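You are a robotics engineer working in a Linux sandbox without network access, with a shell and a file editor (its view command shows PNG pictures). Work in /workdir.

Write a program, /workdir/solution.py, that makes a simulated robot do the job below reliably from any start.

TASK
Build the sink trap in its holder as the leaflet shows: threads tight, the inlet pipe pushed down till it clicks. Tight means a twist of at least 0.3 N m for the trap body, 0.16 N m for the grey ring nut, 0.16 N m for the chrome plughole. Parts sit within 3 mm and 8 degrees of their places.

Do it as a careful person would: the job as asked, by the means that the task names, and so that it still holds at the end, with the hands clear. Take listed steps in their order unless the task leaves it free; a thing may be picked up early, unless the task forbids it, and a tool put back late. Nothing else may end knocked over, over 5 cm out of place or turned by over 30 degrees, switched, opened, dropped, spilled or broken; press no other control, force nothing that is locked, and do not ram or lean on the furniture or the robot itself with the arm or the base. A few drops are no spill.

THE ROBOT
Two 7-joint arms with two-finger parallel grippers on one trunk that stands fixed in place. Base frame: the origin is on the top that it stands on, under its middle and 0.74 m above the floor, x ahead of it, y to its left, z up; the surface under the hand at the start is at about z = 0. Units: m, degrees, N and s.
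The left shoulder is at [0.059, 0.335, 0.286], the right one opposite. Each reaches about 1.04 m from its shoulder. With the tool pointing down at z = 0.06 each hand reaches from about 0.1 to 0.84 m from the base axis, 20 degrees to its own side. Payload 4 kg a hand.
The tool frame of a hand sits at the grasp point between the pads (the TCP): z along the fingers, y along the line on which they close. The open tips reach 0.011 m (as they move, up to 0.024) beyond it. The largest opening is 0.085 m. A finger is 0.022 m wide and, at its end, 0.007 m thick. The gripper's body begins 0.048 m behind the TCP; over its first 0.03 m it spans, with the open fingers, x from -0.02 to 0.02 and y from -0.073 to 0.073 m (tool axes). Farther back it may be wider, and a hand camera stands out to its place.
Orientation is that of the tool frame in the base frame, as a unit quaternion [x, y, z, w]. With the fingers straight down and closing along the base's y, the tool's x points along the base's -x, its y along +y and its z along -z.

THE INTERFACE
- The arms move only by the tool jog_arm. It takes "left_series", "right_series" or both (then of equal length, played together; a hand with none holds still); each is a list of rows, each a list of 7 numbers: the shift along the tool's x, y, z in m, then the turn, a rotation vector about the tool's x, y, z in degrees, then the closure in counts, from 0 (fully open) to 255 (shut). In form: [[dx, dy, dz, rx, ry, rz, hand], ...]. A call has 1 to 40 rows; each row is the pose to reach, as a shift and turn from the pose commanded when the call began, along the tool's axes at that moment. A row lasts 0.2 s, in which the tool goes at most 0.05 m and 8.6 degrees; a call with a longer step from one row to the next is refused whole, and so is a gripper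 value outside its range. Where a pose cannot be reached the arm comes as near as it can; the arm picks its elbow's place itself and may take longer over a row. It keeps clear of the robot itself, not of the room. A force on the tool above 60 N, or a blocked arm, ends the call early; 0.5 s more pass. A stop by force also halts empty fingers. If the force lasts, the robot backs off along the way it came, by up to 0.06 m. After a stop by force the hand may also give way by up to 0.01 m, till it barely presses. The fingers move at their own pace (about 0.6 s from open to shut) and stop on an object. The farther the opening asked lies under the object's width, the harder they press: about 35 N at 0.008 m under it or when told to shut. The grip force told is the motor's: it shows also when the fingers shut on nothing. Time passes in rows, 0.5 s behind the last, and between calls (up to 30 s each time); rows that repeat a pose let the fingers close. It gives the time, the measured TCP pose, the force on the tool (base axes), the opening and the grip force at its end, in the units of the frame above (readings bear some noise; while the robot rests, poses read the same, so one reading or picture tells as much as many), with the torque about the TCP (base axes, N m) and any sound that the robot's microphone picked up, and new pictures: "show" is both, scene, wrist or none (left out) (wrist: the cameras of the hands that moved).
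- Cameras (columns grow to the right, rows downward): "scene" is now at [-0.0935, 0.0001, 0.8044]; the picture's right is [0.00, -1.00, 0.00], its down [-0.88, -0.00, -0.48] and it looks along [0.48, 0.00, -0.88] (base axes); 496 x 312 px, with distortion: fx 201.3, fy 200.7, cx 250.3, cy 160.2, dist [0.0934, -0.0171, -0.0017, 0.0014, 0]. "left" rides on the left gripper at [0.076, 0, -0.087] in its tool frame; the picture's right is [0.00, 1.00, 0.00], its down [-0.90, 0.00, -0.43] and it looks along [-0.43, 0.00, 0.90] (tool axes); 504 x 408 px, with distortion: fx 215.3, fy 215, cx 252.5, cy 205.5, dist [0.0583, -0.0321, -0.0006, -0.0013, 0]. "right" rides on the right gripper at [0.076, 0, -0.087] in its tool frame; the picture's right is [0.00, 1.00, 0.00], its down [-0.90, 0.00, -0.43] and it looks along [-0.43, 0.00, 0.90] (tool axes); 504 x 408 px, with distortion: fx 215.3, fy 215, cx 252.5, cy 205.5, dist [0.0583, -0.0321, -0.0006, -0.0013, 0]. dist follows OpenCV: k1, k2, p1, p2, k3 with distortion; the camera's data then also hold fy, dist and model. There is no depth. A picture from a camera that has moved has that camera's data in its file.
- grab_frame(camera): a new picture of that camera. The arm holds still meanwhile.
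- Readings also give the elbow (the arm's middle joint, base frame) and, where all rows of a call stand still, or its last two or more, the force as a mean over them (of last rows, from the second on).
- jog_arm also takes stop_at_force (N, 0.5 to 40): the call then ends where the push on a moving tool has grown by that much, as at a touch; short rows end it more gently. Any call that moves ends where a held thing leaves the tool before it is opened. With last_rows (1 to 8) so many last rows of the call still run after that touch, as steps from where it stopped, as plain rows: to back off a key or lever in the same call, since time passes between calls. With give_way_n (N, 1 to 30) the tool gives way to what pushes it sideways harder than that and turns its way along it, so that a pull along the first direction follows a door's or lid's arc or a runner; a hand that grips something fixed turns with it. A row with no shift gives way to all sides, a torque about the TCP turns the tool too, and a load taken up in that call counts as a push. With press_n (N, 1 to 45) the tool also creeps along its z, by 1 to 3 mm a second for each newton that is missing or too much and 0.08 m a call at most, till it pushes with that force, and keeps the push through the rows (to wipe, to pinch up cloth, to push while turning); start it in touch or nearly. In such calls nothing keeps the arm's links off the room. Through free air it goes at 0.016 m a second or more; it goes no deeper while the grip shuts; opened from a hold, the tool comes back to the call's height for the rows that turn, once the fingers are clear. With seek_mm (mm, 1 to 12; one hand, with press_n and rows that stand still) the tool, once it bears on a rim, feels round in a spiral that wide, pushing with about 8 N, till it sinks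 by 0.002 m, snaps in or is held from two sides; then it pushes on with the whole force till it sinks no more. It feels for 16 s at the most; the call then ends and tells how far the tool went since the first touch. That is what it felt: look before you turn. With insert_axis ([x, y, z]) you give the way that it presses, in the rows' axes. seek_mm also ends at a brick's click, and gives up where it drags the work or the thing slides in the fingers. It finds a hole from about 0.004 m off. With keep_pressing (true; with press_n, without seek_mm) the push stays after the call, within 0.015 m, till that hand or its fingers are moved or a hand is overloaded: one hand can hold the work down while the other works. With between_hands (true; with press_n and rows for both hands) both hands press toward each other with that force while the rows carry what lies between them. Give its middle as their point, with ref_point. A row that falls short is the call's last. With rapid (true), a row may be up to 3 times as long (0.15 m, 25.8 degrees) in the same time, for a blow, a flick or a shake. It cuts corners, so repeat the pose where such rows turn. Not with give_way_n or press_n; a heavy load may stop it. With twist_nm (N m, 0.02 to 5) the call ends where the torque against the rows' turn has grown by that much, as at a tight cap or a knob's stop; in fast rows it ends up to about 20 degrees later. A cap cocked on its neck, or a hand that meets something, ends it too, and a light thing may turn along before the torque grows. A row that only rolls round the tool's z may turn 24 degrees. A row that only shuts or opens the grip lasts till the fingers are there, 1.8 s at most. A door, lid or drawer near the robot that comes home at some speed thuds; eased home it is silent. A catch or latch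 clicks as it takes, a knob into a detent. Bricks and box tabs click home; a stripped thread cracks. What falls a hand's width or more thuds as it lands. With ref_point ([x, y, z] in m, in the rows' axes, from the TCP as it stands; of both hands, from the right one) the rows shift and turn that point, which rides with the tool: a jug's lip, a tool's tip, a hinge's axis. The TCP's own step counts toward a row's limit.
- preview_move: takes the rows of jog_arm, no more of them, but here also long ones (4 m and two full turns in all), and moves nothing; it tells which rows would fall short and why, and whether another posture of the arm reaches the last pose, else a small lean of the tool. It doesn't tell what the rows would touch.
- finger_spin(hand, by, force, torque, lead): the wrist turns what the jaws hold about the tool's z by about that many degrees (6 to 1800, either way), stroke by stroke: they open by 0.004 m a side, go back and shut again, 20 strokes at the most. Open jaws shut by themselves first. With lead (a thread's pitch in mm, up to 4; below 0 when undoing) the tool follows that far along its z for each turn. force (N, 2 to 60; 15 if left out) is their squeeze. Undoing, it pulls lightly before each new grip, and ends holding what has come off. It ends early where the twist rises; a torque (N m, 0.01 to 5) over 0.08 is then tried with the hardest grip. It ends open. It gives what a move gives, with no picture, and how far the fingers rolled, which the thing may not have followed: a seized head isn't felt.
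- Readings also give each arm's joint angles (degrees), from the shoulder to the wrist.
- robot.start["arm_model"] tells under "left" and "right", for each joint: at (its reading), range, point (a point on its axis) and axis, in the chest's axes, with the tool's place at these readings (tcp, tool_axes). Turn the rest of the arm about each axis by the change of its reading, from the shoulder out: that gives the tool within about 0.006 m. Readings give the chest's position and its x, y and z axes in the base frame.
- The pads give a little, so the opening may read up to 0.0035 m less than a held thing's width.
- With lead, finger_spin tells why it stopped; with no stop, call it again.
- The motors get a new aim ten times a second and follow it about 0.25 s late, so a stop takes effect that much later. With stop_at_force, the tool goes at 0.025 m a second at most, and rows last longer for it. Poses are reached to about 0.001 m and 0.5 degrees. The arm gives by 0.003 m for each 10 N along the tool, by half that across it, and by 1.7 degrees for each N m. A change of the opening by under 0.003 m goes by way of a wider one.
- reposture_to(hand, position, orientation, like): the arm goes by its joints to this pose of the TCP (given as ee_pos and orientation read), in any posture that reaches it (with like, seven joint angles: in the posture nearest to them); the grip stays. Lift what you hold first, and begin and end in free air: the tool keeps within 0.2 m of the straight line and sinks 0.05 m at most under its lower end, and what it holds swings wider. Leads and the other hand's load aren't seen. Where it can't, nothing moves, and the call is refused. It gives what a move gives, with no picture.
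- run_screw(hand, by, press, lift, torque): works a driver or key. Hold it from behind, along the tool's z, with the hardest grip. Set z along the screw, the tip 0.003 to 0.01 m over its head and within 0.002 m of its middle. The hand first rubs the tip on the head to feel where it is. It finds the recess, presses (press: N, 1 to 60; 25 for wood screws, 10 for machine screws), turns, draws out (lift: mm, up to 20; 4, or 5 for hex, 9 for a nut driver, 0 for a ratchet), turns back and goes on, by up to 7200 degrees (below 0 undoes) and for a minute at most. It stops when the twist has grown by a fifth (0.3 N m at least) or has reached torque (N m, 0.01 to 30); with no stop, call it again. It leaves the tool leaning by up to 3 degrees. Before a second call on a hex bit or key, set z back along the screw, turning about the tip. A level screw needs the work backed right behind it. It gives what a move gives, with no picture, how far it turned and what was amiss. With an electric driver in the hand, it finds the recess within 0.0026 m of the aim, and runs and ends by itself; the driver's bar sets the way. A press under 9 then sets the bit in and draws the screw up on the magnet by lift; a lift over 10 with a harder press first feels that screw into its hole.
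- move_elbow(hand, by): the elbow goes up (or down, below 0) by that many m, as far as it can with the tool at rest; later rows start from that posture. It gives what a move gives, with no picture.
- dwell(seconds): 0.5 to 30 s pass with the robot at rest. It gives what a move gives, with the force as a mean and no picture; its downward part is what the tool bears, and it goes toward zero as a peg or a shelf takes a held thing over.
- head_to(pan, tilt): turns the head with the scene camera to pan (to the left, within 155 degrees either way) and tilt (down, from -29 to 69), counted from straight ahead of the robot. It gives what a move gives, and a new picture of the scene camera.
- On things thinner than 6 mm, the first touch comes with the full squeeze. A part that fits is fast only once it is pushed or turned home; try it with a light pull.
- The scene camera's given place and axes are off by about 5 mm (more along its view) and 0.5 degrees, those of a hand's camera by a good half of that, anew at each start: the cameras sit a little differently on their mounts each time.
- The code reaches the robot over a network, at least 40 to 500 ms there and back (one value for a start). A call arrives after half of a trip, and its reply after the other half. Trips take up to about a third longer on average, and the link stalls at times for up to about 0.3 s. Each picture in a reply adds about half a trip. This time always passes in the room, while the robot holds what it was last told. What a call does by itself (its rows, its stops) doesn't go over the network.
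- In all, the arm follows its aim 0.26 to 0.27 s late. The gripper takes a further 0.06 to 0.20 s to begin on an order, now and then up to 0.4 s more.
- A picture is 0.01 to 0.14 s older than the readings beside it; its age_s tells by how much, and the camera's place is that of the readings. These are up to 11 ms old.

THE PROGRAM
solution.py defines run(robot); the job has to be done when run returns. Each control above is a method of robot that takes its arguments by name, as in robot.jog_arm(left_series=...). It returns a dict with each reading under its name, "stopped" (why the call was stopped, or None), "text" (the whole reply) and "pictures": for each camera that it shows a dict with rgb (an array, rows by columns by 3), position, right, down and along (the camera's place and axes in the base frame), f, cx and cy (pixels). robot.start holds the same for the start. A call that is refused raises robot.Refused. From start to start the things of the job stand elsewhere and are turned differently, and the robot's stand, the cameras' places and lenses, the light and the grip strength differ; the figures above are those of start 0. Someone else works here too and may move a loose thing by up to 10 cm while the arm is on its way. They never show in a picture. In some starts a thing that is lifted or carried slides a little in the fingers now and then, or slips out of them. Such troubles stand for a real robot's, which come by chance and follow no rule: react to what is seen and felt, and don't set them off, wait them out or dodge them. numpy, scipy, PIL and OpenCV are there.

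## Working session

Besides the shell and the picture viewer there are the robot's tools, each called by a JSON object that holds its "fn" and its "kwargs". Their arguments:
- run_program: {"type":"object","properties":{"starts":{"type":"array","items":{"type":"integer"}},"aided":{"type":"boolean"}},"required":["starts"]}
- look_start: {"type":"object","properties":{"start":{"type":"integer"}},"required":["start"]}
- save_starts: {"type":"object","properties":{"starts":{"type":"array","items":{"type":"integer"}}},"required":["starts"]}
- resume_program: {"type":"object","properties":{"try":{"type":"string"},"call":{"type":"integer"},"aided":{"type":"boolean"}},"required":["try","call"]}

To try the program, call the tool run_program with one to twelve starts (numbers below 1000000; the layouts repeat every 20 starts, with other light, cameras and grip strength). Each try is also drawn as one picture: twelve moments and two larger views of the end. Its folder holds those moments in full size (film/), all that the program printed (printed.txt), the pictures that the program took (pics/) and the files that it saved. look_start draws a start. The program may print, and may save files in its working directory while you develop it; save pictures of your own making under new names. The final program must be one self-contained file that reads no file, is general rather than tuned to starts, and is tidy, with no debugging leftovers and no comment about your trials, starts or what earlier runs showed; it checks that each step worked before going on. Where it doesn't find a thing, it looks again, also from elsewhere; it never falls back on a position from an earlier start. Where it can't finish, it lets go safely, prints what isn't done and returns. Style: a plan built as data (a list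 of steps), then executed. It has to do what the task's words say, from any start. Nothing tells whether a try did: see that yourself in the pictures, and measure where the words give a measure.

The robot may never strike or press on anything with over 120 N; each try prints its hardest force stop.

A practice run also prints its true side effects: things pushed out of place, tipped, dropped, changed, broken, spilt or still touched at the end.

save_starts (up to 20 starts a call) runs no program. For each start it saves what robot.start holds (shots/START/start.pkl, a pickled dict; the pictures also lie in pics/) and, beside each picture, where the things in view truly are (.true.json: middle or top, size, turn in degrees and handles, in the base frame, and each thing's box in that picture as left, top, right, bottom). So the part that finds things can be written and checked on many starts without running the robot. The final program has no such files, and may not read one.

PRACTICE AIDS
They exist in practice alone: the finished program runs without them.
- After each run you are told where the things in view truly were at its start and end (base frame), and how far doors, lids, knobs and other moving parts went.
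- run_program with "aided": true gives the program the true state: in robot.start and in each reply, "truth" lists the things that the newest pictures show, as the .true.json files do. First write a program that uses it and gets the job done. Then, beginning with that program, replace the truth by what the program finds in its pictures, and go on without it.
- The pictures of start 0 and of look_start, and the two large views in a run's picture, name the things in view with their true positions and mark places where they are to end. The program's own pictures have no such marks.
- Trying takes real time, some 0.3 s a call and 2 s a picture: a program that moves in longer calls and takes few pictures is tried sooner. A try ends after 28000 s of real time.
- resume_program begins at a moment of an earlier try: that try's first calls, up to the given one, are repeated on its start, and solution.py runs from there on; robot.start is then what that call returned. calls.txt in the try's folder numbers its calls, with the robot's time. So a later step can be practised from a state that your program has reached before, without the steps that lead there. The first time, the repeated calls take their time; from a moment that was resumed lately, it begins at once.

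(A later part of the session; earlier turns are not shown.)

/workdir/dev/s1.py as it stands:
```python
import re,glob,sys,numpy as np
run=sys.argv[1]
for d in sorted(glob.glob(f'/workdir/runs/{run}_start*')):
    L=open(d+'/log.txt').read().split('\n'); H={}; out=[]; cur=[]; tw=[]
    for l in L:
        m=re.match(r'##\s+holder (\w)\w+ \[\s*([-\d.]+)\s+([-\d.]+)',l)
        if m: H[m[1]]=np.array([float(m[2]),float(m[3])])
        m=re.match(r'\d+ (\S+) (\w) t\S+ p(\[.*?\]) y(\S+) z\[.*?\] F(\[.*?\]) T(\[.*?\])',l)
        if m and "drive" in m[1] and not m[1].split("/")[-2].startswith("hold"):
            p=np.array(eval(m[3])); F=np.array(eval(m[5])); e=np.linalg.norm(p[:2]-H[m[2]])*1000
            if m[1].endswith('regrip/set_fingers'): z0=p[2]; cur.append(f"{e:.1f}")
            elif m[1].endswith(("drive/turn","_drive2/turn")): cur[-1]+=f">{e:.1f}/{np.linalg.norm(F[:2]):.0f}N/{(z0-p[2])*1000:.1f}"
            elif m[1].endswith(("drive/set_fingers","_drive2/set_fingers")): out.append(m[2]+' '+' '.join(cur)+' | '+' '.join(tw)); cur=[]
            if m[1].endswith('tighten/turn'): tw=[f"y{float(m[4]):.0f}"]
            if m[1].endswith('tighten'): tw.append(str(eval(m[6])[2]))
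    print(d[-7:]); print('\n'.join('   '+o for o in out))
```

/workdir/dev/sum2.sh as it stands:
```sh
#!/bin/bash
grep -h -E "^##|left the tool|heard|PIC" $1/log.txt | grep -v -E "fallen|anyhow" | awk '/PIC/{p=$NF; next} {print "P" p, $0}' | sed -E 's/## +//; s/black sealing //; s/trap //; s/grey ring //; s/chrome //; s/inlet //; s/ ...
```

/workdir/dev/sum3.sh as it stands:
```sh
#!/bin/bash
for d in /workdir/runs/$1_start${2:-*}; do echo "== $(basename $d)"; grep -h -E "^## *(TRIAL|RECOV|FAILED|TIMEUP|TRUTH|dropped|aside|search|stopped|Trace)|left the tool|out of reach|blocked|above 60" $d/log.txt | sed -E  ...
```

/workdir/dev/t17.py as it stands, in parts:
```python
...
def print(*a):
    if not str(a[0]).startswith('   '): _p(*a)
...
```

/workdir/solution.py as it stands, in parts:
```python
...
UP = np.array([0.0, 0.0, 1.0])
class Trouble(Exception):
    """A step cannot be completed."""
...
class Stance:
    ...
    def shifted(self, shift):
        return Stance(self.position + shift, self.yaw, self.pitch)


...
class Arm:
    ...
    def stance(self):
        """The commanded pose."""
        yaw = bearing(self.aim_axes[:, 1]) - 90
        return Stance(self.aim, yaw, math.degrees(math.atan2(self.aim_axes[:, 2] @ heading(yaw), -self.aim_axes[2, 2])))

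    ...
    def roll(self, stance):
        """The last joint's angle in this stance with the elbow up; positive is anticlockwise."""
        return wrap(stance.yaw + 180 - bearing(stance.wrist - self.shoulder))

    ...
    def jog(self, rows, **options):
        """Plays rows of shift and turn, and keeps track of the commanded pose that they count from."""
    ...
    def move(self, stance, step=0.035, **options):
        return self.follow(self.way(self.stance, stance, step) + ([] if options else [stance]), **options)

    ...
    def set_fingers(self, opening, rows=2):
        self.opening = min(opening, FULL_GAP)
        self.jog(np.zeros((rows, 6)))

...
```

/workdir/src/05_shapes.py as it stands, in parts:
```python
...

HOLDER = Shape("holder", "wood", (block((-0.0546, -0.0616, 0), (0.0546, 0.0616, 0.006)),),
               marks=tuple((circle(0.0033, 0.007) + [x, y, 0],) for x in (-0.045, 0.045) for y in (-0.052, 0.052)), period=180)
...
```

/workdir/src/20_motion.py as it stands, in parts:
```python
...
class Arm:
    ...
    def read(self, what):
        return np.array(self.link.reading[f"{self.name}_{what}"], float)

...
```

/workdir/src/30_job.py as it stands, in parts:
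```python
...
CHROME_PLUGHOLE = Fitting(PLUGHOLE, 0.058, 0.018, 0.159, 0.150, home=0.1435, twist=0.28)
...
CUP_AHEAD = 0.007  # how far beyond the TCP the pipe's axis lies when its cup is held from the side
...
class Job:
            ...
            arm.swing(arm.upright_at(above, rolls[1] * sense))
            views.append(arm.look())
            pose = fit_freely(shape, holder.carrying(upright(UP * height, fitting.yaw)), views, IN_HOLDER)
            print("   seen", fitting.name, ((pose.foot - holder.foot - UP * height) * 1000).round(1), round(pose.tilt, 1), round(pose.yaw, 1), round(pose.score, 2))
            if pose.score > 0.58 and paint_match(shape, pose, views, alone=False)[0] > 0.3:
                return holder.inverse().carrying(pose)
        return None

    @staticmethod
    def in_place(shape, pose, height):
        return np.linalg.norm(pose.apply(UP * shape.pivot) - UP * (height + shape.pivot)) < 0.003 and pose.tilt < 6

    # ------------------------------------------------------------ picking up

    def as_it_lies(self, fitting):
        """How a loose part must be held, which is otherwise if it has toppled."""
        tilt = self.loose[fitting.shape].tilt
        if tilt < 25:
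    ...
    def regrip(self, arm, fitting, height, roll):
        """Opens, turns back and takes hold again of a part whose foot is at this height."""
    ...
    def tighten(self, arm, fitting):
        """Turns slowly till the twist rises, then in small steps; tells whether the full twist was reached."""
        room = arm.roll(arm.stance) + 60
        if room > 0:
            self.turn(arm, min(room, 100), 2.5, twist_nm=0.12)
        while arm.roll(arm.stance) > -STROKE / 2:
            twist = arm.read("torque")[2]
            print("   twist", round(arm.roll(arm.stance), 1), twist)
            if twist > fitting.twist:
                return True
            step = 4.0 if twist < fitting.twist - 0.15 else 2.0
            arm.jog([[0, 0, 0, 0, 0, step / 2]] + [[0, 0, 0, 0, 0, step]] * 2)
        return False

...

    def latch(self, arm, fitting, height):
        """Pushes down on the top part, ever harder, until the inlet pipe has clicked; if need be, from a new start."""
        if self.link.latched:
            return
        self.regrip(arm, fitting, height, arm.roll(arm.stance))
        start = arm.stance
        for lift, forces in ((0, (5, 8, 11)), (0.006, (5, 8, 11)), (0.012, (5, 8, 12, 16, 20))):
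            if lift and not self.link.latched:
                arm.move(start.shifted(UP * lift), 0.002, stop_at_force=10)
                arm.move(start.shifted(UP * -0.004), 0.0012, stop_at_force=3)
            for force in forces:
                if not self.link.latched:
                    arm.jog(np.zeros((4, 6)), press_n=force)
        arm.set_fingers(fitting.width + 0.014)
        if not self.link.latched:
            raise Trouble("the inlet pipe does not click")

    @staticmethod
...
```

```bash
cd /workdir && awk '/done: find/{f=1} /done: lay the black/{f=0} f' runs/043_start56/log.txt | grep -E "^##|offer|release" | sed -E 's/ J\[[^]]*\]//; s/set_in\///' | cut -c1-250; grep -E "^##\s+holder" runs/043_start56/log.txt; for s in 54 57; do grep -E "^##\s+(seat|inhand|seen) (trap bottom|black)" runs/043_start$s/log.txt | paste -sd'|' | tr -s ' '; done; python3 - <<'EOF'
import re
s=open('/workdir/src/05_shapes.py').read()
print(s[s.index('HOLDER ='):][:2600])
EOF
```

```text
## done: find the holder and the parts
##    sight trap bottom 0.78
##    sight trap bottom 0.72
62 offer/carry/glide l t118.4 p[0.3695, -0.0293, 0.0812] y107.8 z[-0.2 -0. ] F[0.7, -0.4, -0.7] T[0.01, 0.01, -0.02] g0.0576/27.5 
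63 offer/check_grip/look_at_fingers/look PIC 22
##    inhand trap bottom [ 0.9 -0.2 -0.6] [-0.1 -0.1  0.5] 0.96 
64 offer/settle/move l t120.1 p[0.3674, -0.0308, 0.0707] y107.2 z[-0.1 -0.1] F[0.1, 0.0, 0.5] T[0.02, -0.05, 0.0] g0.0576/27.4 
65 offer/settle/move l t121.1 p[0.3682, -0.0308, 0.0704] y107.2 z[-0.1 -0.1] F[-0.7, -0.3, -0.3] T[0.0, -0.04, 0.0] g0.0576/26.7 
66 offer/seat/<lambda>/lower/move l t123.3 p[0.3678, -0.0309, 0.0644] y107.2 z[-0.1  0.1] F[0.1, 1.6, -0.1] T[0.02, -0.04, -0.03] g0.0576/26.4 stopped in row 8 (left hand): the force on the tool changed by as much as was asked; the commanded pose now
##    seat trap bottom 0 11.6
67 offer/seat/<lambda>/lower/move l t124.9 p[0.3685, -0.0304, 0.0639] y107.2 z[-0.2 -0. ] F[-0.9, 1.0, 1.2] T[0.02, 0.06, 0.02] g0.0576/26.7 stopped in row 5 (left hand): the force on the tool changed by as much as was asked; the commanded pose now l
##    seat trap bottom 1 11.1
68 offer/seat/<lambda> l t126.4 p[0.3682, -0.0312, 0.0598] y103.3 z[ 0. -0.] F[0.3, -0.1, -0.6] T[-0.02, -0.02, -0.02] g0.0576/26.0 stopped in row 5 (left hand): the torque grew by the amount asked; the commanded pose is now the measured one
##    seat trap bottom 2 7.0
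69 offer/seat/<lambda> l t144.0 p[0.3674, -0.0309, 0.0526] y102.5 z[ 0.3 -0.1] F[1.9, 1.4, 7.1] T[0.05, 0.08, -0.03] g0.0567/25.1 the left tool went since the first touch: [-0.0011, -0.0001, -0.0002]
##    seat trap bottom 3 -0.2
70 release/set_fingers l t145.7 p[0.3674, -0.0309, 0.0526] y102.5 z[ 0.2 -0.1] F[0.3, 0.4, 0.0] T[0.0, -0.01, 0.0] g0.0726/0.1 
##    seen trap bottom [-0.5  0.   0.4] 0.2 0.5 0.94
## done: set the trap bottom into the holder
##    sight black sealing ring 0.93
##    sight black sealing ring 0.91
88 offer/carry/glide l t169.8 p[0.3665, -0.0301, 0.0903] y139.9 z[0.3 0.1] F[0.4, 0.4, 0.1] T[0.0, 0.03, 0.0] g0.0591/25.6 
89 offer/check_grip/look_at_fingers/look PIC 29
##    inhand black sealing ring [ 0.2  0.2 -0.3] [-0.1  0.1 -0. ] 0.98 
90 offer/settle/move l t171.4 p[0.3676, -0.0297, 0.0808] y139.9 z[-0.2  0.1] F[-0.3, -0.2, -0.2] T[0.0, 0.02, 0.04] g0.0591/25.8 
91 offer/seat/<lambda>/lower/move l t173.9 p[0.3673, -0.029, 0.0725] y139.9 z[-0.1  0.1] F[0.3, 0.7, 0.1] T[0.02, 0.0, 0.0] g0.0591/25.9 stopped in row 9 (left hand): the force on the tool changed by as much as was asked; the commanded pose now lies 
##    seat black sealing ring 0 10.3
92 offer/seat/<lambda>/lower/move l t177.1 p[0.3681, -0.0286, 0.0624] y139.9 z[-0.1  0.1] F[0.2, -0.2, 1.2] T[0.06, -0.03, -0.02] g0.0591/26.1 stopped in row 12 (left hand): the force on the tool changed by as much as was asked; the commanded pose no
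##    seat black sealing ring 1 0.2
93 release/set_fingers l t178.3 p[0.3681, -0.0286, 0.0623] y139.9 z[-0.1  0.1] F[-0.2, 0.5, 0.7] T[0.03, 0.03, -0.01] g0.0744/0.1 
##    seen black sealing ring [ 0.8 -0.1  1.1] 3.7 -0.1 0.74
##    holder right [ 0.3681 -0.0295  0.    ] 0.1 0.99
##    holder left [ 0.3676 -0.0303  0.    ] -0.1 0.98
## inhand trap bottom [ 0.6 -0.1 -0.4] [-0.1 -0.2 1.1] 0.91 |## seat trap bottom 0 11.3|## seat trap bottom 1 0.1|## seen trap bottom [0.7 0. 0.1] 0.2 1.1 0.95|## inhand black sealing ring [ 0.1 -0.1 -0.5] [0.1 0. 0. ] 0.98 |## seat black sealing ring 0 11.5|## seat black sealing ring 1 0.2|## seen black sealing ring [ 0.6 -0.2 -0.1] 1.5 0.3 0.74
## inhand trap bottom [ 0.8 -0.1 -1.1] [ 0.2 0.1 -0. ] 0.91 |## seat trap bottom 0 11.1|## seat trap bottom 1 -0.2|## seen trap bottom [-0.3 -0. 0.3] 0.5 2.5 0.97|## inhand black sealing ring [ 0.2 -0.1 -0.7] [ 0. 0.6 -0. ] 0.99 |## seat black sealing ring 0 12.1|## seat black sealing ring 1 0.1|## seen black sealing ring [ 1.3 -0.5 0.4] 1.3 -0.1 0.78
HOLDER = Shape("holder", "wood", (block((-0.0546, -0.0616, 0), (0.0546, 0.0616, 0.006)),),
               marks=tuple((circle(0.0033, 0.007) + [x, y, 0],) for x in (-0.045, 0.045) for y in (-0.052, 0.052)), period=180)
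REST = Shape("ring's rest", "wood", (block((-0.038, -0.012, 0), (0.038, 0.012, 0.010)),), period=180)
BOTTOM = Shape("trap bottom", "white",
               (np.vstack([circle(0.0284, 0, 6), circle(0.0288, 0.016, 6)]),
                turned((0.028, 0.015), (0.029, 0.017), (0.0291, 0.038)),
                turned((0.0252, 0.038), (0.0252, 0.0505), (0.0233, 0.0524))),
               marks=(bore((0.0214, 0.052)),), period=60)
RING = Shape("black sealing ring", "black", (turned((0.0292, 0.0005), (0.0299, 0.002), (0.0292, 0.0037)),),
             marks=(bore((0.026, 0.001), (0.0258, 0.003)),), under=(bore((0.026, 0.001), (0.0258, 0.003)),))
BODY = Shape("trap body", "white",
             (turned((0.0298, 0), (0.03, 0.013)), turned((0.0271, 0.013), (0.0271, 0.0645)),
              turned((0.0241, 0.064), (0.024, 0.07), (0.0236, 0.072)),
              spout((0.016, 0.02), (0.016, 0.048)), spout((0.0182, 0.0485), (0.018, 0.0583))),
             marks=(bore((0.0209, 0.0716)),), under=(bore((0.0255, 0)),), period=360)
SEAL = Shape("red seal", "red", (turned((0.0195, 0), (0.0201, 0.005), (0.0201, 0.0107)),),
             marks=(bore((0.0173, 0.0106), (0.0176, 0)),), under=(bore((0.0173, 0.0106), (0.0176, 0)),))
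NUT = Shape("grey ring nut", "grey", (turned((0.0285, 0), (0.029, 0.016), (0.0275, 0.018)),),
            marks=(bore((0.0178, 0.0176), (0.0167, 0.016)),), under=(bore((0.0245, 0)),))
PIPE = Shape("inlet pipe", "white",
             (turned((0.0158, 0), (0.0165, 0.05)), turned((0.02, 0.05), (0.0244, 0.0533), (0.0246, 0.0722))),
             marks=(bore((0.0205, 0.071)),), under=(bore((0.0135, 0)),))
PLUGHOLE = Shape("chrome plughole", "chrome",
                 (turned((0.018, 0), (0.019, 0.02)), turned((0.029, 0.02), (0.0288, 0.025), (0.028, 0.0274))),
                 marks=(bore((0.017, 0.0263)),), under=(bore((0.017, 0)),))
STOPPER = Shape("blue stopper", "blue",
                (turned((0.0145, 0), (0.016, 0.009)), turned((0.0203, 0.009), (0.021, 0.012)),
                 turned((0.007, 0.012), (0.0067, 0.027))))
PARTS = (BOTTOM, RING, BODY, SEAL, NUT, PIPE, PLUGHOLE, STOPPER)

# The ways in which a toppled part can rest on a table, as tilt and turn about its own axis.
TOPPLED = {BOTTOM: [(76, 30), (90, 30), (180, 0)], RING: [], BODY: [(93, 79), (93, -79), (180, 0)],
           SEAL: [(90, 0)], NUT: [(90, 0), (180, 0)], PIPE: [(81, 0), (1
```

```bash
cd /workdir && cp -r src old/src_043 && python3 - <<'EOF'
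p='src/30_job.py'; s=open(p).read()
s=s.replace("            step = 4.0 if twist < fitting.twist - 0.15 else 2.0\n","            step = np.interp(fitting.twist - twist, (0.06, 0.2), (1.0, 4.0))\n")
open(p,'w').write(s)
EOF
cat > dev/x9.py <<'EOF'

# ---- experiment: after the plughole is tight, the pipe is jammed and lifted to pop its catch
_drive = Job.drive
def _drive2(job, fitting, height):
    _drive(job, fitting, height)
    if fitting is not CHROME_PLUGHOLE: return
    arm = job.left; n = k = 0
    while n < 7 and arm.read("torque")[2] > -0.27:
        arm.jog([[0, 0, 0, -1, 0, 0]], ref_point=[0, 0, CUP_AHEAD]); n += 1
    while k < 5 and job.link.latched:
        arm.jog([[0.001, 0, 0, 0, 0, 0]]); k += 1
    arm.jog([[0, 0, 0, a, 0, 0] for a in (1, 2, 3)], ref_point=[0, 0, CUP_AHEAD])
    print("   popped", not job.link.latched, n, k)
    job.link.latched = False
Job.drive = _drive2
EOF
cat src/*.py dev/x9.py dev/wrap.py > solution.py && python3 -m py_compile solution.py
```

```text
(no output)
```

{"fn": "run_program", "kwargs": {"starts": [21,22,26,27], "aided": true}}

```text
start 21: the program ran to its end; ended at 894 s after 438 calls; force stops 0; side effects: none; picture: runs/044_start21/film.png
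truly, at the start (base frame, m): trap bottom middle [0.351, 0.223, 0.026], turned -49.0 degrees; black sealing ring middle [0.265, 0.072, 0.012], turned -108.0 degrees; red seal middle [0.474, 0.116, 0.006], turned -98.0 degrees; blue stopper middle [0.248, -0.192, 0.014], turned -118.0 degrees; trap body middle [0.159, 0.05, 0.036], turned 106.0 degrees; grey ring nut middle [0.196, -0.072, 0.009], turned 122.0 degrees; inlet pipe middle [0.322, -0.177, 0.036], turned 168.0 degrees; chrome plughole middle [0.473, -0.135, 0.014], turned -149.0 degrees; trap leaflet middle [0.631, -0.05, 0.133], turned -91.0 degrees; cross handle middle [0.368, 0.54, 0.142], turned -90.0 degrees; red scrap tray middle [0.298, 0.36, 0.009], turned -90.0 degrees; brass tap head middle [0.368, 0.54, 0.111], turned -90.0 degrees; tap leaflet middle [0.631, 0.52, 0.133], turned -90.0 degrees; seal rest middle [0.265, 0.072, 0.005], turned -108.0 degrees
truly, at the end (base frame, m): trap bottom middle [0.368, -0.03, 0.032], turned -90.0 degrees; blue stopper middle [0.248, -0.192, 0.014], turned -118.0 degrees; trap body middle [0.369, -0.045, 0.085], turned -86.0 degrees; grey ring nut middle [0.368, -0.03, 0.123], turned 158.0 degrees; inlet pipe middle [0.368, -0.03, 0.123], turned -178.0 degrees; chrome plughole middle [0.368, -0.03, 0.157], turned -144.0 degrees; cross handle middle [0.368, 0.54, 0.142], turned -90.0 degrees; brass tap head middle [0.368, 0.54, 0.111], turned -90.0 degrees; dark peg middle [0.258, -0.618, 0.065], turned -90.0 degrees; pale dowel middle [0.208, -0.618, 0.049], turned -90.0 degrees; pale dowel middle [0.258, -0.568, 0.049], turned -90.0 degrees; pale dowel middle [0.208, -0.568, 0.049], turned -90.0 degrees; pale dowel middle [0.158, -0.618, 0.049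], turned -90.0 degrees; pale dowel middle [0.158, -0.568, 0.049], turned -90.0 degrees; dowel block middle [0.208, -0.593, 0.013], turned -90.0 degrees; rack foot middle [0.31, -0.685, 0.02], turned -90.0 degrees
stopped because the inlet pipe does not click; not done: screw in the chrome plughole; put in the blue stopper

start 22: the program ran to its end; ended at 956 s after 405 calls; force stops 0; side effects: none; picture: runs/044_start22/film.png
truly, at the start (base frame, m): trap bottom middle [0.24, -0.005, 0.026], turned -61.0 degrees; black sealing ring middle [0.307, 0.116, 0.012], turned -113.0 degrees; red seal middle [0.251, 0.25, 0.006], turned 127.0 degrees; blue stopper middle [0.169, -0.222, 0.014], turned -20.0 degrees; trap body middle [0.462, 0.202, 0.036], turned 130.0 degrees; grey ring nut middle [0.437, 0.079, 0.009], turned -72.0 degrees; inlet pipe middle [0.421, -0.195, 0.036], turned 72.0 degrees; chrome plughole middle [0.306, -0.138, 0.014], turned 151.0 degrees; cross handle middle [0.368, 0.54, 0.142], turned -90.0 degrees; trap leaflet middle [0.631, -0.044, 0.133], turned -90.0 degrees; brass tap head middle [0.368, 0.54, 0.111], turned -90.0 degrees; red scrap tray middle [0.298, 0.36, 0.009], turned -90.0 degrees; tap leaflet middle [0.631, 0.52, 0.133], turned -90.0 degrees; seal rest middle [0.307, 0.116, 0.005], turned -113.0 degrees
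truly, at the end (base frame, m): trap bottom middle [0.368, -0.03, 0.032], turned -29.0 degrees; blue stopper middle [0.169, -0.222, 0.014], turned -20.0 degrees; trap body middle [0.369, -0.045, 0.085], turned -86.0 degrees; grey ring nut middle [0.368, -0.03, 0.123], turned -36.0 degrees; inlet pipe middle [0.368, -0.03, 0.123], turned 106.0 degrees; chrome plughole middle [0.368, -0.03, 0.157], turned -131.0 degrees; cross handle middle [0.368, 0.54, 0.142], turned -90.0 degrees; brass tap head middle [0.368, 0.54, 0.111], turned -90.0 degrees; dark peg middle [0.258, -0.618, 0.065], turned -90.0 degrees; pale dowel middle [0.208, -0.618, 0.049], turned -90.0 degrees; pale dowel middle [0.258, -0.568, 0.049], turned -90.0 degrees; pale dowel middle [0.208, -0.568, 0.049], turned -90.0 degrees; pale dowel middle [0.158, -0.618, 0.049], turned -90.0 degrees; pale dowel middle [0.158, -0.568, 0.049], turned -90.0 degrees; dowel block middle [0.208, -0.593, 0.013], turned -90.0 degrees; rack foot middle [0.31, -0.685, 0.02], turned -90.0 degrees
stopped because the inlet pipe does not click; not done: screw in the chrome plughole; put in the blue stopper

start 26: the program ran to its end; ended at 935 s after 438 calls; force stops 0; side effects: none; picture: runs/044_start26/film.png
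truly, at the start (base frame, m): trap bottom middle [0.423, 0.294, 0.026], turned -13.0 degrees; black sealing ring middle [0.326, 0.132, 0.012], turned -105.0 degrees; red seal middle [0.123, 0.133, 0.006], turned 11.0 degrees; blue stopper middle [0.394, -0.152, 0.014], turned 68.0 degrees; trap body middle [0.436, 0.137, 0.036], turned -90.0 degrees; grey ring nut middle [0.128, -0.187, 0.009], turned 59.0 degrees; inlet pipe middle [0.355, -0.296, 0.036], turned 177.0 degrees; chrome plughole middle [0.174, -0.012, 0.014], turned 108.0 degrees; trap leaflet middle [0.62, -0.145, 0.133], turned -89.0 degrees; seal rest middle [0.326, 0.132, 0.005], turned -105.0 degrees; red scrap tray middle [0.298, 0.36, 0.009], turned -90.0 degrees; cross handle middle [0.368, 0.54, 0.142], turned -90.0 degrees; brass tap head middle [0.368, 0.54, 0.111], turned -90.0 degrees; tap leaflet middle [0.632, 0.52, 0.133], turned -90.0 degrees
truly, at the end (base frame, m): trap bottom middle [0.368, -0.03, 0.032], turned -30.0 degrees; red seal middle [0.368, -0.03, 0.122], turned -21.0 degrees; blue stopper middle [0.394, -0.152, 0.014], turned 68.0 degrees; trap body middle [0.369, -0.044, 0.085], turned -88.0 degrees; grey ring nut middle [0.368, -0.03, 0.123], turned 127.0 degrees; inlet pipe middle [0.368, -0.03, 0.123], turned -140.0 degrees; chrome plughole middle [0.368, -0.03, 0.157], turned 89.0 degrees; cross handle middle [0.368, 0.54, 0.142], turned -90.0 degrees; brass tap head middle [0.368, 0.54, 0.111], turned -90.0 degrees; dark peg middle [0.258, -0.618, 0.065], turned -90.0 degrees; pale dowel middle [0.208, -0.618, 0.049], turned -90.0 degrees; pale dowel middle [0.258, -0.568, 0.049], turned -90.0 degrees; pale dowel middle [0.208, -0.568, 0.049], turned -90.0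 degrees; pale dowel middle [0.158, -0.618, 0.049], turned -90.0 degrees; pale dowel middle [0.158, -0.568, 0.049], turned -90.0 degrees; dowel block middle [0.208, -0.593, 0.013], turned -90.0 degrees
stopped because the inlet pipe does not click; not done: screw in the chrome plughole; put in the blue stopper

start 27: the program ran to its end; ended at 899 s after 393 calls; force stops 0; side effects: none; picture: runs/044_start27/film.png
truly, at the start (base frame, m): trap bottom middle [0.161, 0.1, 0.026], turned -21.0 degrees; black sealing ring middle [0.282, 0.138, 0.012], turned -69.0 degrees; red seal middle [0.226, -0.085, 0.006], turned -107.0 degrees; blue stopper middle [0.443, -0.219, 0.014], turned -153.0 degrees; trap body middle [0.403, 0.135, 0.036], turned -105.0 degrees; grey ring nut middle [0.398, -0.122, 0.009], turned 71.0 degrees; inlet pipe middle [0.489, -0.082, 0.036], turned -91.0 degrees; chrome plughole middle [0.277, -0.261, 0.014], turned -68.0 degrees; seal rest middle [0.282, 0.138, 0.005], turned -69.0 degrees; red scrap tray middle [0.298, 0.36, 0.009], turned -90.0 degrees; trap leaflet middle [0.632, -0.03, 0.133], turned -90.0 degrees; cross handle middle [0.368, 0.54, 0.142], turned -90.0 degrees; brass tap head middle [0.368, 0.54, 0.111], turned -90.0 degrees; tap leaflet middle [0.631, 0.52, 0.133], turned -90.0 degrees
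truly, at the end (base frame, m): trap bottom middle [0.369, -0.03, 0.032], turned -30.0 degrees; blue stopper middle [0.443, -0.219, 0.014], turned -153.0 degrees; trap body middle [0.369, -0.044, 0.085], turned -88.0 degrees; grey ring nut middle [0.369, -0.03, 0.123], turned 85.0 degrees; inlet pipe middle [0.369, -0.03, 0.123], turned -88.0 degrees; chrome plughole middle [0.369, -0.03, 0.157], turned -49.0 degrees; cross handle middle [0.368, 0.54, 0.142], turned -90.0 degrees; brass tap head middle [0.368, 0.54, 0.111], turned -90.0 degrees; dark peg middle [0.258, -0.618, 0.065], turned -90.0 degrees; pale dowel middle [0.208, -0.618, 0.049], turned -90.0 degrees; pale dowel middle [0.258, -0.568, 0.049], turned -90.0 degrees; pale dowel middle [0.208, -0.568, 0.049], turned -90.0 degrees; pale dowel middle [0.158, -0.618, 0.049], turned -90.0 degrees; pale dowel middle [0.158, -0.568, 0.049], turned -90.0 degrees; dowel block middle [0.208, -0.593, 0.013], turned -90.0 degrees; rack foot middle [0.31, -0.685, 0.02], turned -90.0 degrees
stopped because the inlet pipe does not click; not done: screw in the chrome plughole; put in the blue stopper
```

```bash
cd /workdir && for s in 21 22 26 27; do echo "== $s"; grep -E "popped|heard" runs/044_start$s/log.txt | sed -E 's/ z\[[^]]*\]//; s/ J\[[^]]*\]//; s/screw.drive_into_pipe.//'| cut -c1-170; done; grep -E "_drive2 l|latch" runs/044_start21/log.txt | sed -E 's/ z\[[^]]*\]//; s/ J\[[^]]*\]//; s/screw.drive_into_pipe.//; s/ t[0-9.]+//'| cut -c1-150;  python3 dev/s1.py 044 | sed -E 's/^   (\w) .*\| /   \1 /' | awk '/^start/{printf "\n%s",$0; next}{n=NF; printf "  ||%s %d:",$1,n-2; for(i=(n-4>3?n-4:3);i<=n;i++) printf " %s",$i}'
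```

```text
== 21
316 click/set_in/offer/seat/<lambda>/lower/move l t654.1 p[0.3678, -0.0302, 0.1663] y130.1 F[-0.1, -0.8, -0.5] T[-0.04, 0.06, 0.02] g0.0489/40.0 heard: snap / stopped in 
##    popped False 5 5
== 22
288 click/latch r t679.8 p[0.3681, -0.0295, 0.1642] y174.7 F[-0.7, -0.6, 5.4] T[-0.09, 0.06, 0.0] g0.0489/25.2 heard: snap
##    popped False 4 5
== 26
318 click/set_in/offer/seat/<lambda>/lower/move r t688.2 p[0.3668, -0.031, 0.1667] y-129.9 F[-0.6, -0.1, -2.3] T[0.06, 0.0, 0.0] g0.0483/29.5 heard: snap / stopped in row
##    popped False 6 5
== 27
275 click/latch r t619.0 p[0.3671, -0.03, 0.1654] y174.3 F[-0.7, -0.2, 4.2] T[-0.07, 0.06, 0.03] g0.0488/22.6 heard: snap
##    popped False 5 5
398 _drive2 l p[0.3677, -0.0221, 0.1469] y-85.9 F[0.2, -1.2, 0.5] T[-0.07, -0.03, -0.04] g0.0486/40.0 
399 _drive2 l p[0.3676, -0.0225, 0.1469] y-85.3 F[-0.4, -1.5, -0.4] T[-0.03, 0.02, -0.03] g0.0486/39.5 
400 _drive2 l p[0.3672, -0.023, 0.147] y-84.3 F[-0.3, -0.7, 0.8] T[-0.01, 0.06, -0.03] g0.0486/39.6 
401 _drive2 l p[0.3673, -0.0232, 0.147] y-83.9 F[-1.0, 1.1, 1.2] T[0.02, 0.06, -0.26] g0.0486/40.1 
402 _drive2 l p[0.3671, -0.0233, 0.147] y-82.9 F[0.5, -0.4, 0.5] T[-0.01, -0.08, -0.44] g0.0486/39.6 
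403 _drive2 l p[0.3668, -0.0233, 0.147] y-82.7 F[0.8, 0.9, 2.4] T[0.06, -0.02, -0.46] g0.0486/39.9 
404 _drive2 l p[0.3667, -0.0233, 0.147] y-82.5 F[-0.3, 1.4, 4.4] T[0.07, 0.01, -0.41] g0.0486/40.1 
405 _drive2 l p[0.3667, -0.0232, 0.1471] y-82.6 F[1.2, 0.6, 6.7] T[0.04, -0.02, -0.42] g0.0486/39.8 
406 _drive2 l p[0.3667, -0.0232, 0.147] y-82.6 F[1.1, 1.5, 8.2] T[0.05, 0.06, -0.36] g0.0486/39.8 
407 _drive2 l p[0.3667, -0.0233, 0.147] y-82.6 F[1.8, 1.9, 10.7] T[0.03, 0.03, -0.38] g0.0486/39.5 
408 _drive2 l p[0.3676, -0.0234, 0.1469] y-85.0 F[0.4, -0.3, 10.1] T[-0.07, 0.07, 0.14] g0.0486/39.6 
416 latch/regrip/swing l p[0.3676, -0.0292, 0.1828] y-179.7 F[0.5, -0.4, 1.0] T[-0.01, 0.01, 0.0] g0.0724/0.0 
417 latch/regrip/settle/move l p[0.3671, -0.0312, 0.1806] y-179.7 F[-0.3, -0.1, -0.4] T[0.0, 0.0, 0.01] g0.0724/0.0 
418 latch/regrip/settle/move l p[0.3675, -0.0304, 0.1811] y-179.7 F[0.6, -0.1, 0.4] T[-0.01, -0.03, 0.0] g0.0724/0.1 
419 latch/regrip/set_fingers l p[0.3675, -0.0304, 0.1813] y179.8 F[0.7, 1.1, 0.5] T[0.02, -0.01, -0.01] g0.0584/38.7 
420 latch l p[0.3677, -0.0307, 0.1812] y179.8 F[-1.5, 0.8, 5.6] T[0.11, 0.02, -0.01] g0.0584/38.6 
421 latch l p[0.3676, -0.0308, 0.1807] y179.8 F[0.7, 1.4, 8.6] T[0.18, 0.05, 0.04] g0.0584/38.7 
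422 latch l p[0.368, -0.0309, 0.1807] y179.8 F[-1.4, 1.8, 11.2] T[0.16, -0.01, 0.02] g0.0584/39.1 
423 latch/move l p[0.3676, -0.0302, 0.181] y-179.8 F[0.8, 0.2, 0.2] T[0.09, -0.03, 0.0] g0.0584/38.5 
424 latch/move l p[0.3672, -0.0302, 0.181] y-179.8 F[0.2, -0.1, 0.5] T[0.02, 0.0, -0.03] g0.0584/38.3 stopped in row 4 (left hand): the force on the t
425 latch l p[0.3676, -0.0305, 0.1809] y-179.8 F[0.8, 1.5, 6.2] T[0.08, 0.0, 0.02] g0.0584/38.5 
426 latch l p[0.3679, -0.0306, 0.1809] y-179.8 F[0.2, 1.1, 6.9] T[0.12, -0.05, -0.03] g0.0584/38.7 
427 latch l p[0.3675, -0.0308, 0.1807] y-179.8 F[-1.2, 1.6, 12.0] T[0.16, 0.02, -0.03] g0.0579/38.4 
428 latch/move l p[0.368, -0.03, 0.1859] y-179.8 F[0.4, 0.3, -2.9] T[0.0, 0.01, 0.0] g0.0579/38.5 
429 latch/move l p[0.3677, -0.0301, 0.181] y-179.8 F[-0.1, -0.2, -1.9] T[-0.01, 0.0, 0.01] g0.0579/38.2 stopped in row 8 (left hand): the force on the
430 latch l p[0.3678, -0.0303, 0.1809] y-179.8 F[-0.4, 0.0, 2.6] T[0.05, 0.02, 0.01] g0.0579/37.6 
431 latch l p[0.368, -0.0305, 0.1809] y-179.8 F[-1.2, 1.1, 4.5] T[0.06, 0.04, -0.01] g0.0579/38.5 
432 latch l p[0.368, -0.0304, 0.1808] y-179.8 F[-1.9, 1.4, 10.1] T[0.09, 0.0, 0.01] g0.0579/38.3 
433 latch l p[0.3684, -0.0307, 0.1803] y-179.8 F[-0.8, 2.2, 12.2] T[0.19, 0.01, 0.02] g0.0579/38.0 
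434 latch l p[0.3686, -0.0312, 0.1798] y-179.7 F[-1.3, 3.7, 16.7] T[0.17, -0.02, 0.09] g0.0579/37.3 
435 latch/set_fingers l p[0.3687, -0.0311, 0.18] y-179.8 F[-0.1, 0.3, 0.5] T[0.0, 0.01, -0.03] g0.0726/0.0 

start21  ||r 7: 0.36 0.44 0.42 0.44 0.49  ||l 12: 0.26 0.29 0.29 0.26 0.31  ||r 8: 0.25 0.21 0.26 0.26 0.3
start22  ||l 7: 0.41 0.36 0.41 0.46 0.5  ||l 12: 0.3 0.29 0.27 0.3 0.32  ||r 10: 0.27 0.27 0.21 0.26 0.29
start26  ||l 8: 0.39 0.45 0.47 0.45 0.51  ||l 6: 0.22 0.21 0.2 0.25 0.31  ||r 8: 0.16 0.23 0.26 0.27 0.32
start27  ||l 8: 0.42 0.42 0.45 0.46 0.5  ||l 13: 0.28 0.29 0.28 0.3 0.31  ||r 10: 0.21 0.21 0.26 0.25 0.3
```

```bash
cd /workdir && python3 - <<'EOF'
p='src/30_job.py'; s=open(p).read()
old=s[s.index('    def latch(self, arm'):s.index('    @staticmethod\n    def slacken')]
new='''    def latch(self, arm, fitting, height):
        """Pushes down on the top part, ever harder, until the inlet pipe has clicked; if need be, from higher up."""
        for lift in (0, 0.005, 0.01):
            if self.link.latched:
                return
            self.regrip(arm, fitting, height, arm.roll(arm.stance))
            if lift:
                arm.move(arm.stance.shifted(UP * lift), 0.002)
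                arm.move(arm.stance.shifted(UP * -(lift + 0.004)), 0.0012, stop_at_force=3)
            for force in (5, 8, 12, 16):
                if not self.link.latched:
                    arm.jog(np.zeros((4, 6)), press_n=force)
            arm.set_fingers(fitting.width + 0.014)
        if not self.link.latched:
            raise Trouble("the inlet pipe does not click")

'''
s=s.replace(old,new); open(p,'w').write(s)
EOF
cat > dev/x9.py <<'EOF'

# ---- experiment: after the plughole is tight, the pipe is jammed and lifted to pop its catch
_drive = Job.drive
def _drive2(job, fitting, height):
    _drive(job, fitting, height)
    if fitting is not CHROME_PLUGHOLE: return
    arm = job.left; n = k = 0
    while n < 7 and arm.read("torque")[2] > -0.27:
        arm.jog([[0, 0, 0, -1, 0, 0]], ref_point=[0, 0, CUP_AHEAD]); n += 1
    while k < 7 and job.link.latched:
        arm.jog([[-0.001, 0, 0, 0, 0, 0]]); k += 1
    m = 0
    while m < 6 and job.link.latched:
        arm.jog([[0, 0, 0, 0, 0, 1.5]], ref_point=[0, 0, CUP_AHEAD]); m += 1
    arm.jog([[0, 0, 0, a, 0, -m * a / 2] for a in (1, 2, 3)], ref_point=[0, 0, CUP_AHEAD])
    print("   popped", not job.link.latched, n, k, m)
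Job.drive = _drive2
EOF
cat src/*.py dev/x9.py dev/wrap.py > solution.py && python3 -m py_compile solution.py
```

```text
(no output)
```

{"fn": "run_program", "kwargs": {"starts": [21,22,27], "aided": true}}

```text
start 21: the program ran to its end; ended at 736 s after 391 calls; force stops 0; side effects: none; picture: runs/045_start21/film.png
truly, at the start (base frame, m): trap bottom middle [0.351, 0.223, 0.026], turned -49.0 degrees; black sealing ring middle [0.265, 0.072, 0.012], turned -108.0 degrees; red seal middle [0.474, 0.116, 0.006], turned -98.0 degrees; blue stopper middle [0.248, -0.192, 0.014], turned -118.0 degrees; trap body middle [0.159, 0.05, 0.036], turned 106.0 degrees; grey ring nut middle [0.196, -0.072, 0.009], turned 122.0 degrees; inlet pipe middle [0.322, -0.177, 0.036], turned 168.0 degrees; chrome plughole middle [0.473, -0.135, 0.014], turned -149.0 degrees; trap leaflet middle [0.631, -0.05, 0.133], turned -91.0 degrees; cross handle middle [0.368, 0.54, 0.142], turned -90.0 degrees; red scrap tray middle [0.298, 0.36, 0.009], turned -90.0 degrees; brass tap head middle [0.368, 0.54, 0.111], turned -90.0 degrees; tap leaflet middle [0.631, 0.52, 0.133], turned -90.0 degrees; seal rest middle [0.265, 0.072, 0.005], turned -108.0 degrees
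truly, at the end (base frame, m): trap bottom middle [0.368, -0.03, 0.032], turned -88.0 degrees; blue stopper middle [0.248, -0.192, 0.014], turned -118.0 degrees; trap body middle [0.369, -0.044, 0.085], turned -85.0 degrees; grey ring nut middle [0.368, -0.03, 0.123], turned 140.0 degrees; inlet pipe middle [0.369, -0.03, 0.123], turned -179.0 degrees; chrome plughole middle [0.369, -0.03, 0.157], turned -146.0 degrees; cross handle middle [0.368, 0.54, 0.142], turned -90.0 degrees; brass tap head middle [0.368, 0.54, 0.111], turned -90.0 degrees; dark peg middle [0.258, -0.618, 0.065], turned -90.0 degrees; pale dowel middle [0.208, -0.618, 0.049], turned -90.0 degrees; pale dowel middle [0.258, -0.568, 0.049], turned -90.0 degrees; pale dowel middle [0.208, -0.568, 0.049], turned -90.0 degrees; pale dowel middle [0.158, -0.618, 0.049], turned -90.0 degrees; pale dowel middle [0.158, -0.568, 0.049], turned -90.0 degrees; dowel block middle [0.208, -0.593, 0.013], turned -90.0 degrees; rack foot middle [0.31, -0.685, 0.02], turned -90.0 degrees
stopped because the inlet pipe does not click; not done: screw in the chrome plughole; put in the blue stopper

start 22: the program ran to its end; ended at 905 s after 389 calls; force stops 0; side effects: none; picture: runs/045_start22/film.png
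truly, at the start (base frame, m): trap bottom middle [0.24, -0.005, 0.026], turned -61.0 degrees; black sealing ring middle [0.307, 0.116, 0.012], turned -113.0 degrees; red seal middle [0.251, 0.25, 0.006], turned 127.0 degrees; blue stopper middle [0.169, -0.222, 0.014], turned -20.0 degrees; trap body middle [0.462, 0.202, 0.036], turned 130.0 degrees; grey ring nut middle [0.437, 0.079, 0.009], turned -72.0 degrees; inlet pipe middle [0.421, -0.195, 0.036], turned 72.0 degrees; chrome plughole middle [0.306, -0.138, 0.014], turned 151.0 degrees; cross handle middle [0.368, 0.54, 0.142], turned -90.0 degrees; trap leaflet middle [0.631, -0.044, 0.133], turned -90.0 degrees; brass tap head middle [0.368, 0.54, 0.111], turned -90.0 degrees; red scrap tray middle [0.298, 0.36, 0.009], turned -90.0 degrees; tap leaflet middle [0.631, 0.52, 0.133], turned -90.0 degrees; seal rest middle [0.307, 0.116, 0.005], turned -113.0 degrees
truly, at the end (base frame, m): trap bottom middle [0.368, -0.03, 0.032], turned -28.0 degrees; blue stopper middle [0.169, -0.222, 0.014], turned -20.0 degrees; trap body middle [0.37, -0.044, 0.085], turned -85.0 degrees; grey ring nut middle [0.368, -0.03, 0.123], turned -22.0 degrees; inlet pipe middle [0.368, -0.031, 0.123], turned 109.0 degrees; chrome plughole middle [0.368, -0.031, 0.157], turned -126.0 degrees; cross handle middle [0.368, 0.54, 0.142], turned -90.0 degrees; brass tap head middle [0.368, 0.54, 0.111], turned -90.0 degrees; dark peg middle [0.258, -0.618, 0.065], turned -90.0 degrees; pale dowel middle [0.208, -0.618, 0.049], turned -90.0 degrees; pale dowel middle [0.258, -0.568, 0.049], turned -90.0 degrees; pale dowel middle [0.208, -0.568, 0.049], turned -90.0 degrees; pale dowel middle [0.158, -0.618, 0.049], turned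 -90.0 degrees; pale dowel middle [0.158, -0.568, 0.049], turned -90.0 degrees; dowel block middle [0.208, -0.593, 0.013], turned -90.0 degrees; rack foot middle [0.31, -0.685, 0.02], turned -90.0 degrees
stopped because the inlet pipe does not click; not done: screw in the chrome plughole; put in the blue stopper

start 27: the program ran to its end; ended at 1027 s after 432 calls; force stops 0; side effects: none; picture: runs/045_start27/film.png
truly, at the start (base frame, m): trap bottom middle [0.161, 0.1, 0.026], turned -21.0 degrees; black sealing ring middle [0.282, 0.138, 0.012], turned -69.0 degrees; red seal middle [0.226, -0.085, 0.006], turned -107.0 degrees; blue stopper middle [0.443, -0.219, 0.014], turned -153.0 degrees; trap body middle [0.403, 0.135, 0.036], turned -105.0 degrees; grey ring nut middle [0.398, -0.122, 0.009], turned 71.0 degrees; inlet pipe middle [0.489, -0.082, 0.036], turned -91.0 degrees; chrome plughole middle [0.277, -0.261, 0.014], turned -68.0 degrees; seal rest middle [0.282, 0.138, 0.005], turned -69.0 degrees; red scrap tray middle [0.298, 0.36, 0.009], turned -90.0 degrees; trap leaflet middle [0.632, -0.03, 0.133], turned -90.0 degrees; cross handle middle [0.368, 0.54, 0.142], turned -90.0 degrees; brass tap head middle [0.368, 0.54, 0.111], turned -90.0 degrees; tap leaflet middle [0.631, 0.52, 0.133], turned -90.0 degrees
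truly, at the end (base frame, m): trap bottom middle [0.368, -0.03, 0.032], turned 33.0 degrees; blue stopper middle [0.443, -0.219, 0.014], turned -153.0 degrees; trap body middle [0.369, -0.044, 0.085], turned -87.0 degrees; grey ring nut middle [0.368, -0.03, 0.123], turned 83.0 degrees; inlet pipe middle [0.368, -0.03, 0.123], turned -81.0 degrees; chrome plughole middle [0.368, -0.03, 0.157], turned -34.0 degrees; cross handle middle [0.368, 0.54, 0.142], turned -90.0 degrees; brass tap head middle [0.368, 0.54, 0.111], turned -90.0 degrees; dark peg middle [0.258, -0.618, 0.065], turned -90.0 degrees; pale dowel middle [0.208, -0.618, 0.049], turned -90.0 degrees; pale dowel middle [0.258, -0.568, 0.049], turned -90.0 degrees; pale dowel middle [0.208, -0.568, 0.049], turned -90.0 degrees; pale dowel middle [0.158, -0.618, 0.049], turned -90.0 degrees; pale dowel middle [0.158, -0.568, 0.049], turned -90.0 degrees; dowel block middle [0.208, -0.593, 0.013], turned -90.0 degrees; rack foot middle [0.31, -0.685, 0.02], turned -90.0 degrees
stopped because the inlet pipe does not click; not done: screw in the chrome plughole; put in the blue stopper
```

```bash
cd /workdir && for s in 21 22 27; do echo "== $s"; grep -E "popped|heard" runs/045_start$s/log.txt | sed -E 's/ z\[[^]]*\]//; s/ J\[[^]]*\]//; s/screw.drive_into_pipe.//'| cut -c1-170; done; grep -E "_drive2 l|latch" runs/045_start21/log.txt | grep -v -E "swing|settle" | sed -E 's/ J\[[^]]*\]//; s/screw.drive_into_pipe.//; s/ t[0-9.]+//'| cut -c1-150
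```

```text
== 21
263 click/set_in/offer/seat/<lambda>/lower/move l t487.1 p[0.3671, -0.03, 0.1663] y129.8 F[-0.6, 0.0, -1.0] T[0.07, -0.01, 0.02] g0.0491/40.4 heard: snap / stopped in row
351 _drive2 l t666.3 p[0.3679, -0.023, 0.1498] y-84.4 F[-1.4, 0.3, -2.2] T[-0.04, 0.0, 0.0] g0.0488/40.2 heard: pop
##    popped True 3 3 0
== 22
263 click/set_in/offer/seat/<lambda>/lower/move r t609.1 p[0.368, -0.0299, 0.1659] y-130.2 F[-0.6, 0.8, -2.0] T[0.12, 0.16, 0.05] g0.0482/22.3 heard: snap / stopped in ro
351 _drive2 l t823.7 p[0.3684, -0.0218, 0.1519] y-83.3 F[-0.4, -0.2, -1.7] T[-0.01, 0.02, -0.01] g0.048/23.9 heard: pop
##    popped True 4 5 0
== 27
305 click/set_in/offer/seat/<lambda>/lower/move r t727.2 p[0.3665, -0.0308, 0.1667] y-129.8 F[0.0, 0.5, -1.6] T[0.14, 0.02, 0.0] g0.0488/22.0 heard: snap / stopped in row
392 _drive2 l t942.0 p[0.3669, -0.0229, 0.1514] y-85.5 F[0.4, 0.3, -2.4] T[0.0, 0.01, 0.02] g0.0489/22.8 heard: pop
##    popped True 2 3 0
346 _drive2 l p[0.3675, -0.0229, 0.1464] y-86.3 z[  3.7 -57.2] F[-0.3, -0.6, -0.1] T[0.03, 0.0, -0.06] g0.0488/40.0 
347 _drive2 l p[0.3672, -0.0228, 0.1464] y-85.5 z[  4.5 -57.1] F[1.0, -0.4, 0.9] T[0.02, -0.02, -0.12] g0.0488/40.0 
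348 _drive2 l p[0.367, -0.0229, 0.1464] y-85.2 z[  4.8 -57.1] F[1.2, 0.1, 0.7] T[0.07, 0.0, -0.36] g0.0488/39.6 
349 _drive2 l p[0.3669, -0.0226, 0.1465] y-85.2 z[  4.8 -57.1] F[2.5, -2.2, -0.1] T[-0.05, -0.13, -0.39] g0.0488/39.8 
350 _drive2 l p[0.3669, -0.0226, 0.1466] y-85.2 z[  4.8 -57.1] F[1.9, -0.3, -3.2] T[0.01, -0.13, -0.47] g0.0488/39.9 
351 _drive2 l p[0.3679, -0.023, 0.1498] y-84.4 z[  5.6 -57. ] F[-1.4, 0.3, -2.2] T[-0.04, 0.0, 0.0] g0.0488/40.2 heard: pop
352 _drive2 l p[0.3681, -0.0229, 0.1496] y-87.5 z[  2.5 -57.2] F[-0.1, 0.0, -1.4] T[0.04, -0.02, -0.04] g0.0488/40.2 
362 latch/regrip/set_fingers l p[0.3682, -0.0299, 0.1814] y-179.5 z[-0.1 -0. ] F[0.0, -0.2, 0.4] T[0.0, -0.01, 0.02] g0.0577/40.4 
363 latch l p[0.3686, -0.0305, 0.1799] y-179.5 z[-0.1 -0. ] F[-2.1, 1.6, 7.1] T[0.09, 0.06, -0.01] g0.0577/40.2 
364 latch l p[0.3687, -0.0306, 0.1799] y-179.5 z[-0.1  0.1] F[-0.9, 1.4, 7.8] T[0.12, 0.08, 0.0] g0.0577/40.7 
365 latch l p[0.369, -0.0309, 0.1798] y-179.7 z[0.1 0.1] F[-0.7, 1.6, 10.7] T[0.17, -0.09, -0.02] g0.0577/39.9 
366 latch l p[0.3689, -0.0311, 0.1796] y-179.5 z[0.2 0.1] F[-0.9, 2.6, 15.2] T[0.2, 0.02, -0.02] g0.0577/41.4 
367 latch/set_fingers l p[0.3687, -0.0308, 0.1797] y-179.5 z[0.2 0.1] F[-0.2, 0.7, 0.8] T[-0.01, -0.02, -0.04] g0.0727/0.1 
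371 latch/regrip/set_fingers l p[0.3682, -0.0293, 0.1812] y-179.5 z[-0.   0.1] F[0.2, 0.5, 0.2] T[0.11, 0.0, 0.02] g0.0581/39.4 
372 latch/move l p[0.3683, -0.0303, 0.1857] y-179.5 z[0. 0.] F[-0.3, 0.0, -2.1] T[0.02, 0.02, 0.01] g0.0581/39.2 
373 latch/move l p[0.3685, -0.0302, 0.1814] y-179.5 z[0. 0.] F[-0.8, 0.9, 0.7] T[-0.01, 0.02, 0.01] g0.0581/39.4 stopped in row 7 (left hand): the for
374 latch l p[0.3685, -0.0305, 0.1813] y-179.5 z[-0.   0.1] F[-0.9, 0.9, 6.0] T[0.1, 0.04, -0.02] g0.0581/39.2 
375 latch l p[0.3686, -0.0301, 0.1813] y-179.5 z[0. 0.] F[-1.4, 1.4, 7.2] T[0.13, 0.09, 0.01] g0.0581/39.7 
376 latch l p[0.3686, -0.0304, 0.1812] y-179.5 z[0.2 0. ] F[-0.9, 0.9, 12.2] T[0.2, 0.04, 0.02] g0.0581/40.1 
377 latch l p[0.369, -0.031, 0.1806] y-179.5 z[ 0.3 -0.1] F[-1.6, 1.9, 15.9] T[0.12, -0.01, -0.01] g0.0581/39.1 
378 latch/set_fingers l p[0.3688, -0.0307, 0.1809] y-179.5 z[ 0.3 -0.1] F[-0.3, 0.0, -0.5] T[-0.01, 0.01, 0.0] g0.0723/0.0 
381 latch/regrip/set_fingers l p[0.3684, -0.0298, 0.1805] y-179.5 z[-0.2 -0.1] F[0.4, 0.0, 0.2] T[-0.01, 0.0, -0.02] g0.0576/38.0 
382 latch/move l p[0.3685, -0.0302, 0.1913] y-179.5 z[-0.2 -0.1] F[0.4, -0.9, -1.6] T[0.03, 0.04, 0.01] g0.0576/38.3 
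383 latch/move l p[0.368, -0.0295, 0.182] y-179.5 z[-0.2 -0. ] F[-0.2, 0.5, -1.6] T[-0.03, 0.02, -0.01] g0.0576/38.8 stopped in row 10 (left hand): th
384 latch l p[0.3684, -0.0298, 0.1806] y-179.5 z[-0.2 -0. ] F[-0.4, 0.6, 4.5] T[0.1, 0.08, -0.03] g0.0576/38.6 
385 latch l p[0.3686, -0.0301, 0.1806] y-179.7 z[-0.2  0.1] F[-1.5, 1.3, 8.4] T[0.2, 0.04, -0.04] g0.0576/38.5 
386 latch l p[0.3685, -0.03, 0.1805] y-179.7 z[0. 0.] F[-1.3, 1.1, 11.3] T[0.18, 0.09, 0.0] g0.0576/38.5 
387 latch l p[0.3689, -0.0306, 0.1803] y-179.7 z[ 0.1 -0.2] F[-1.2, 1.8, 13.5] T[0.11, -0.02, 0.0] g0.0576/38.1 
388 latch/set_fingers l p[0.3687, -0.0303, 0.1806] y-179.7 z[ 0.1 -0.2] F[0.3, -0.8, 0.1] T[-0.01, 0.02, -0.01] g0.0722/0.0 
```

```bash
cd /workdir && sed -n 349,354p runs/045_start21/calls.txt; cat > solution.py <<'EOF'
import numpy as np
def run(robot):
    def show(tag, r):
        t = r.get('truth') or []
        if isinstance(t, dict): t = sum([v for v in t.values() if isinstance(v, list)], [])
        s = {x['name'].split()[-1]: round(1000 * (x.get('middle') or x.get('top'))[2], 1) for x in t if any(k in x['name'] for k in ('trap body', 'inlet', 'plughole'))}
        print(tag, r['left_ee_pos'][2], r['left_contact_force'][2], r['left_torque'][2], r.get('heard'), s)
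    c = 255 * (1 - 0.0387 / 0.085)
    def jog(tag, rows, **kw):
        r = robot.jog_arm(left_series=[[float(v) for v in row] + [c] for row in rows], show='scene', **kw); show(tag, r); return r
    show('start', robot.start)
    jog('still', [[0] * 6])
    jog('down', [[0.001 * i, 0, 0, 0, 0, 0] for i in range(1, 9)], stop_at_force=6)
    for lift in (6, 12, 24):
        jog(f'up{lift}', [[-0.002 * i, 0, 0, 0, 0, 0] for i in range(1, lift // 2 + 1)])
        r = jog('down', [[0.001 * i, 0, 0, 0, 0, 0] for i in range(1, lift + 8)], stop_at_force=8)
EOF
```

```text
349 664.8 s jog_arm
350 665.5 s jog_arm
351 666.3 s jog_arm
352 667.5 s jog_arm
353 668.7 s jog_arm
354 670.0 s jog_arm
```

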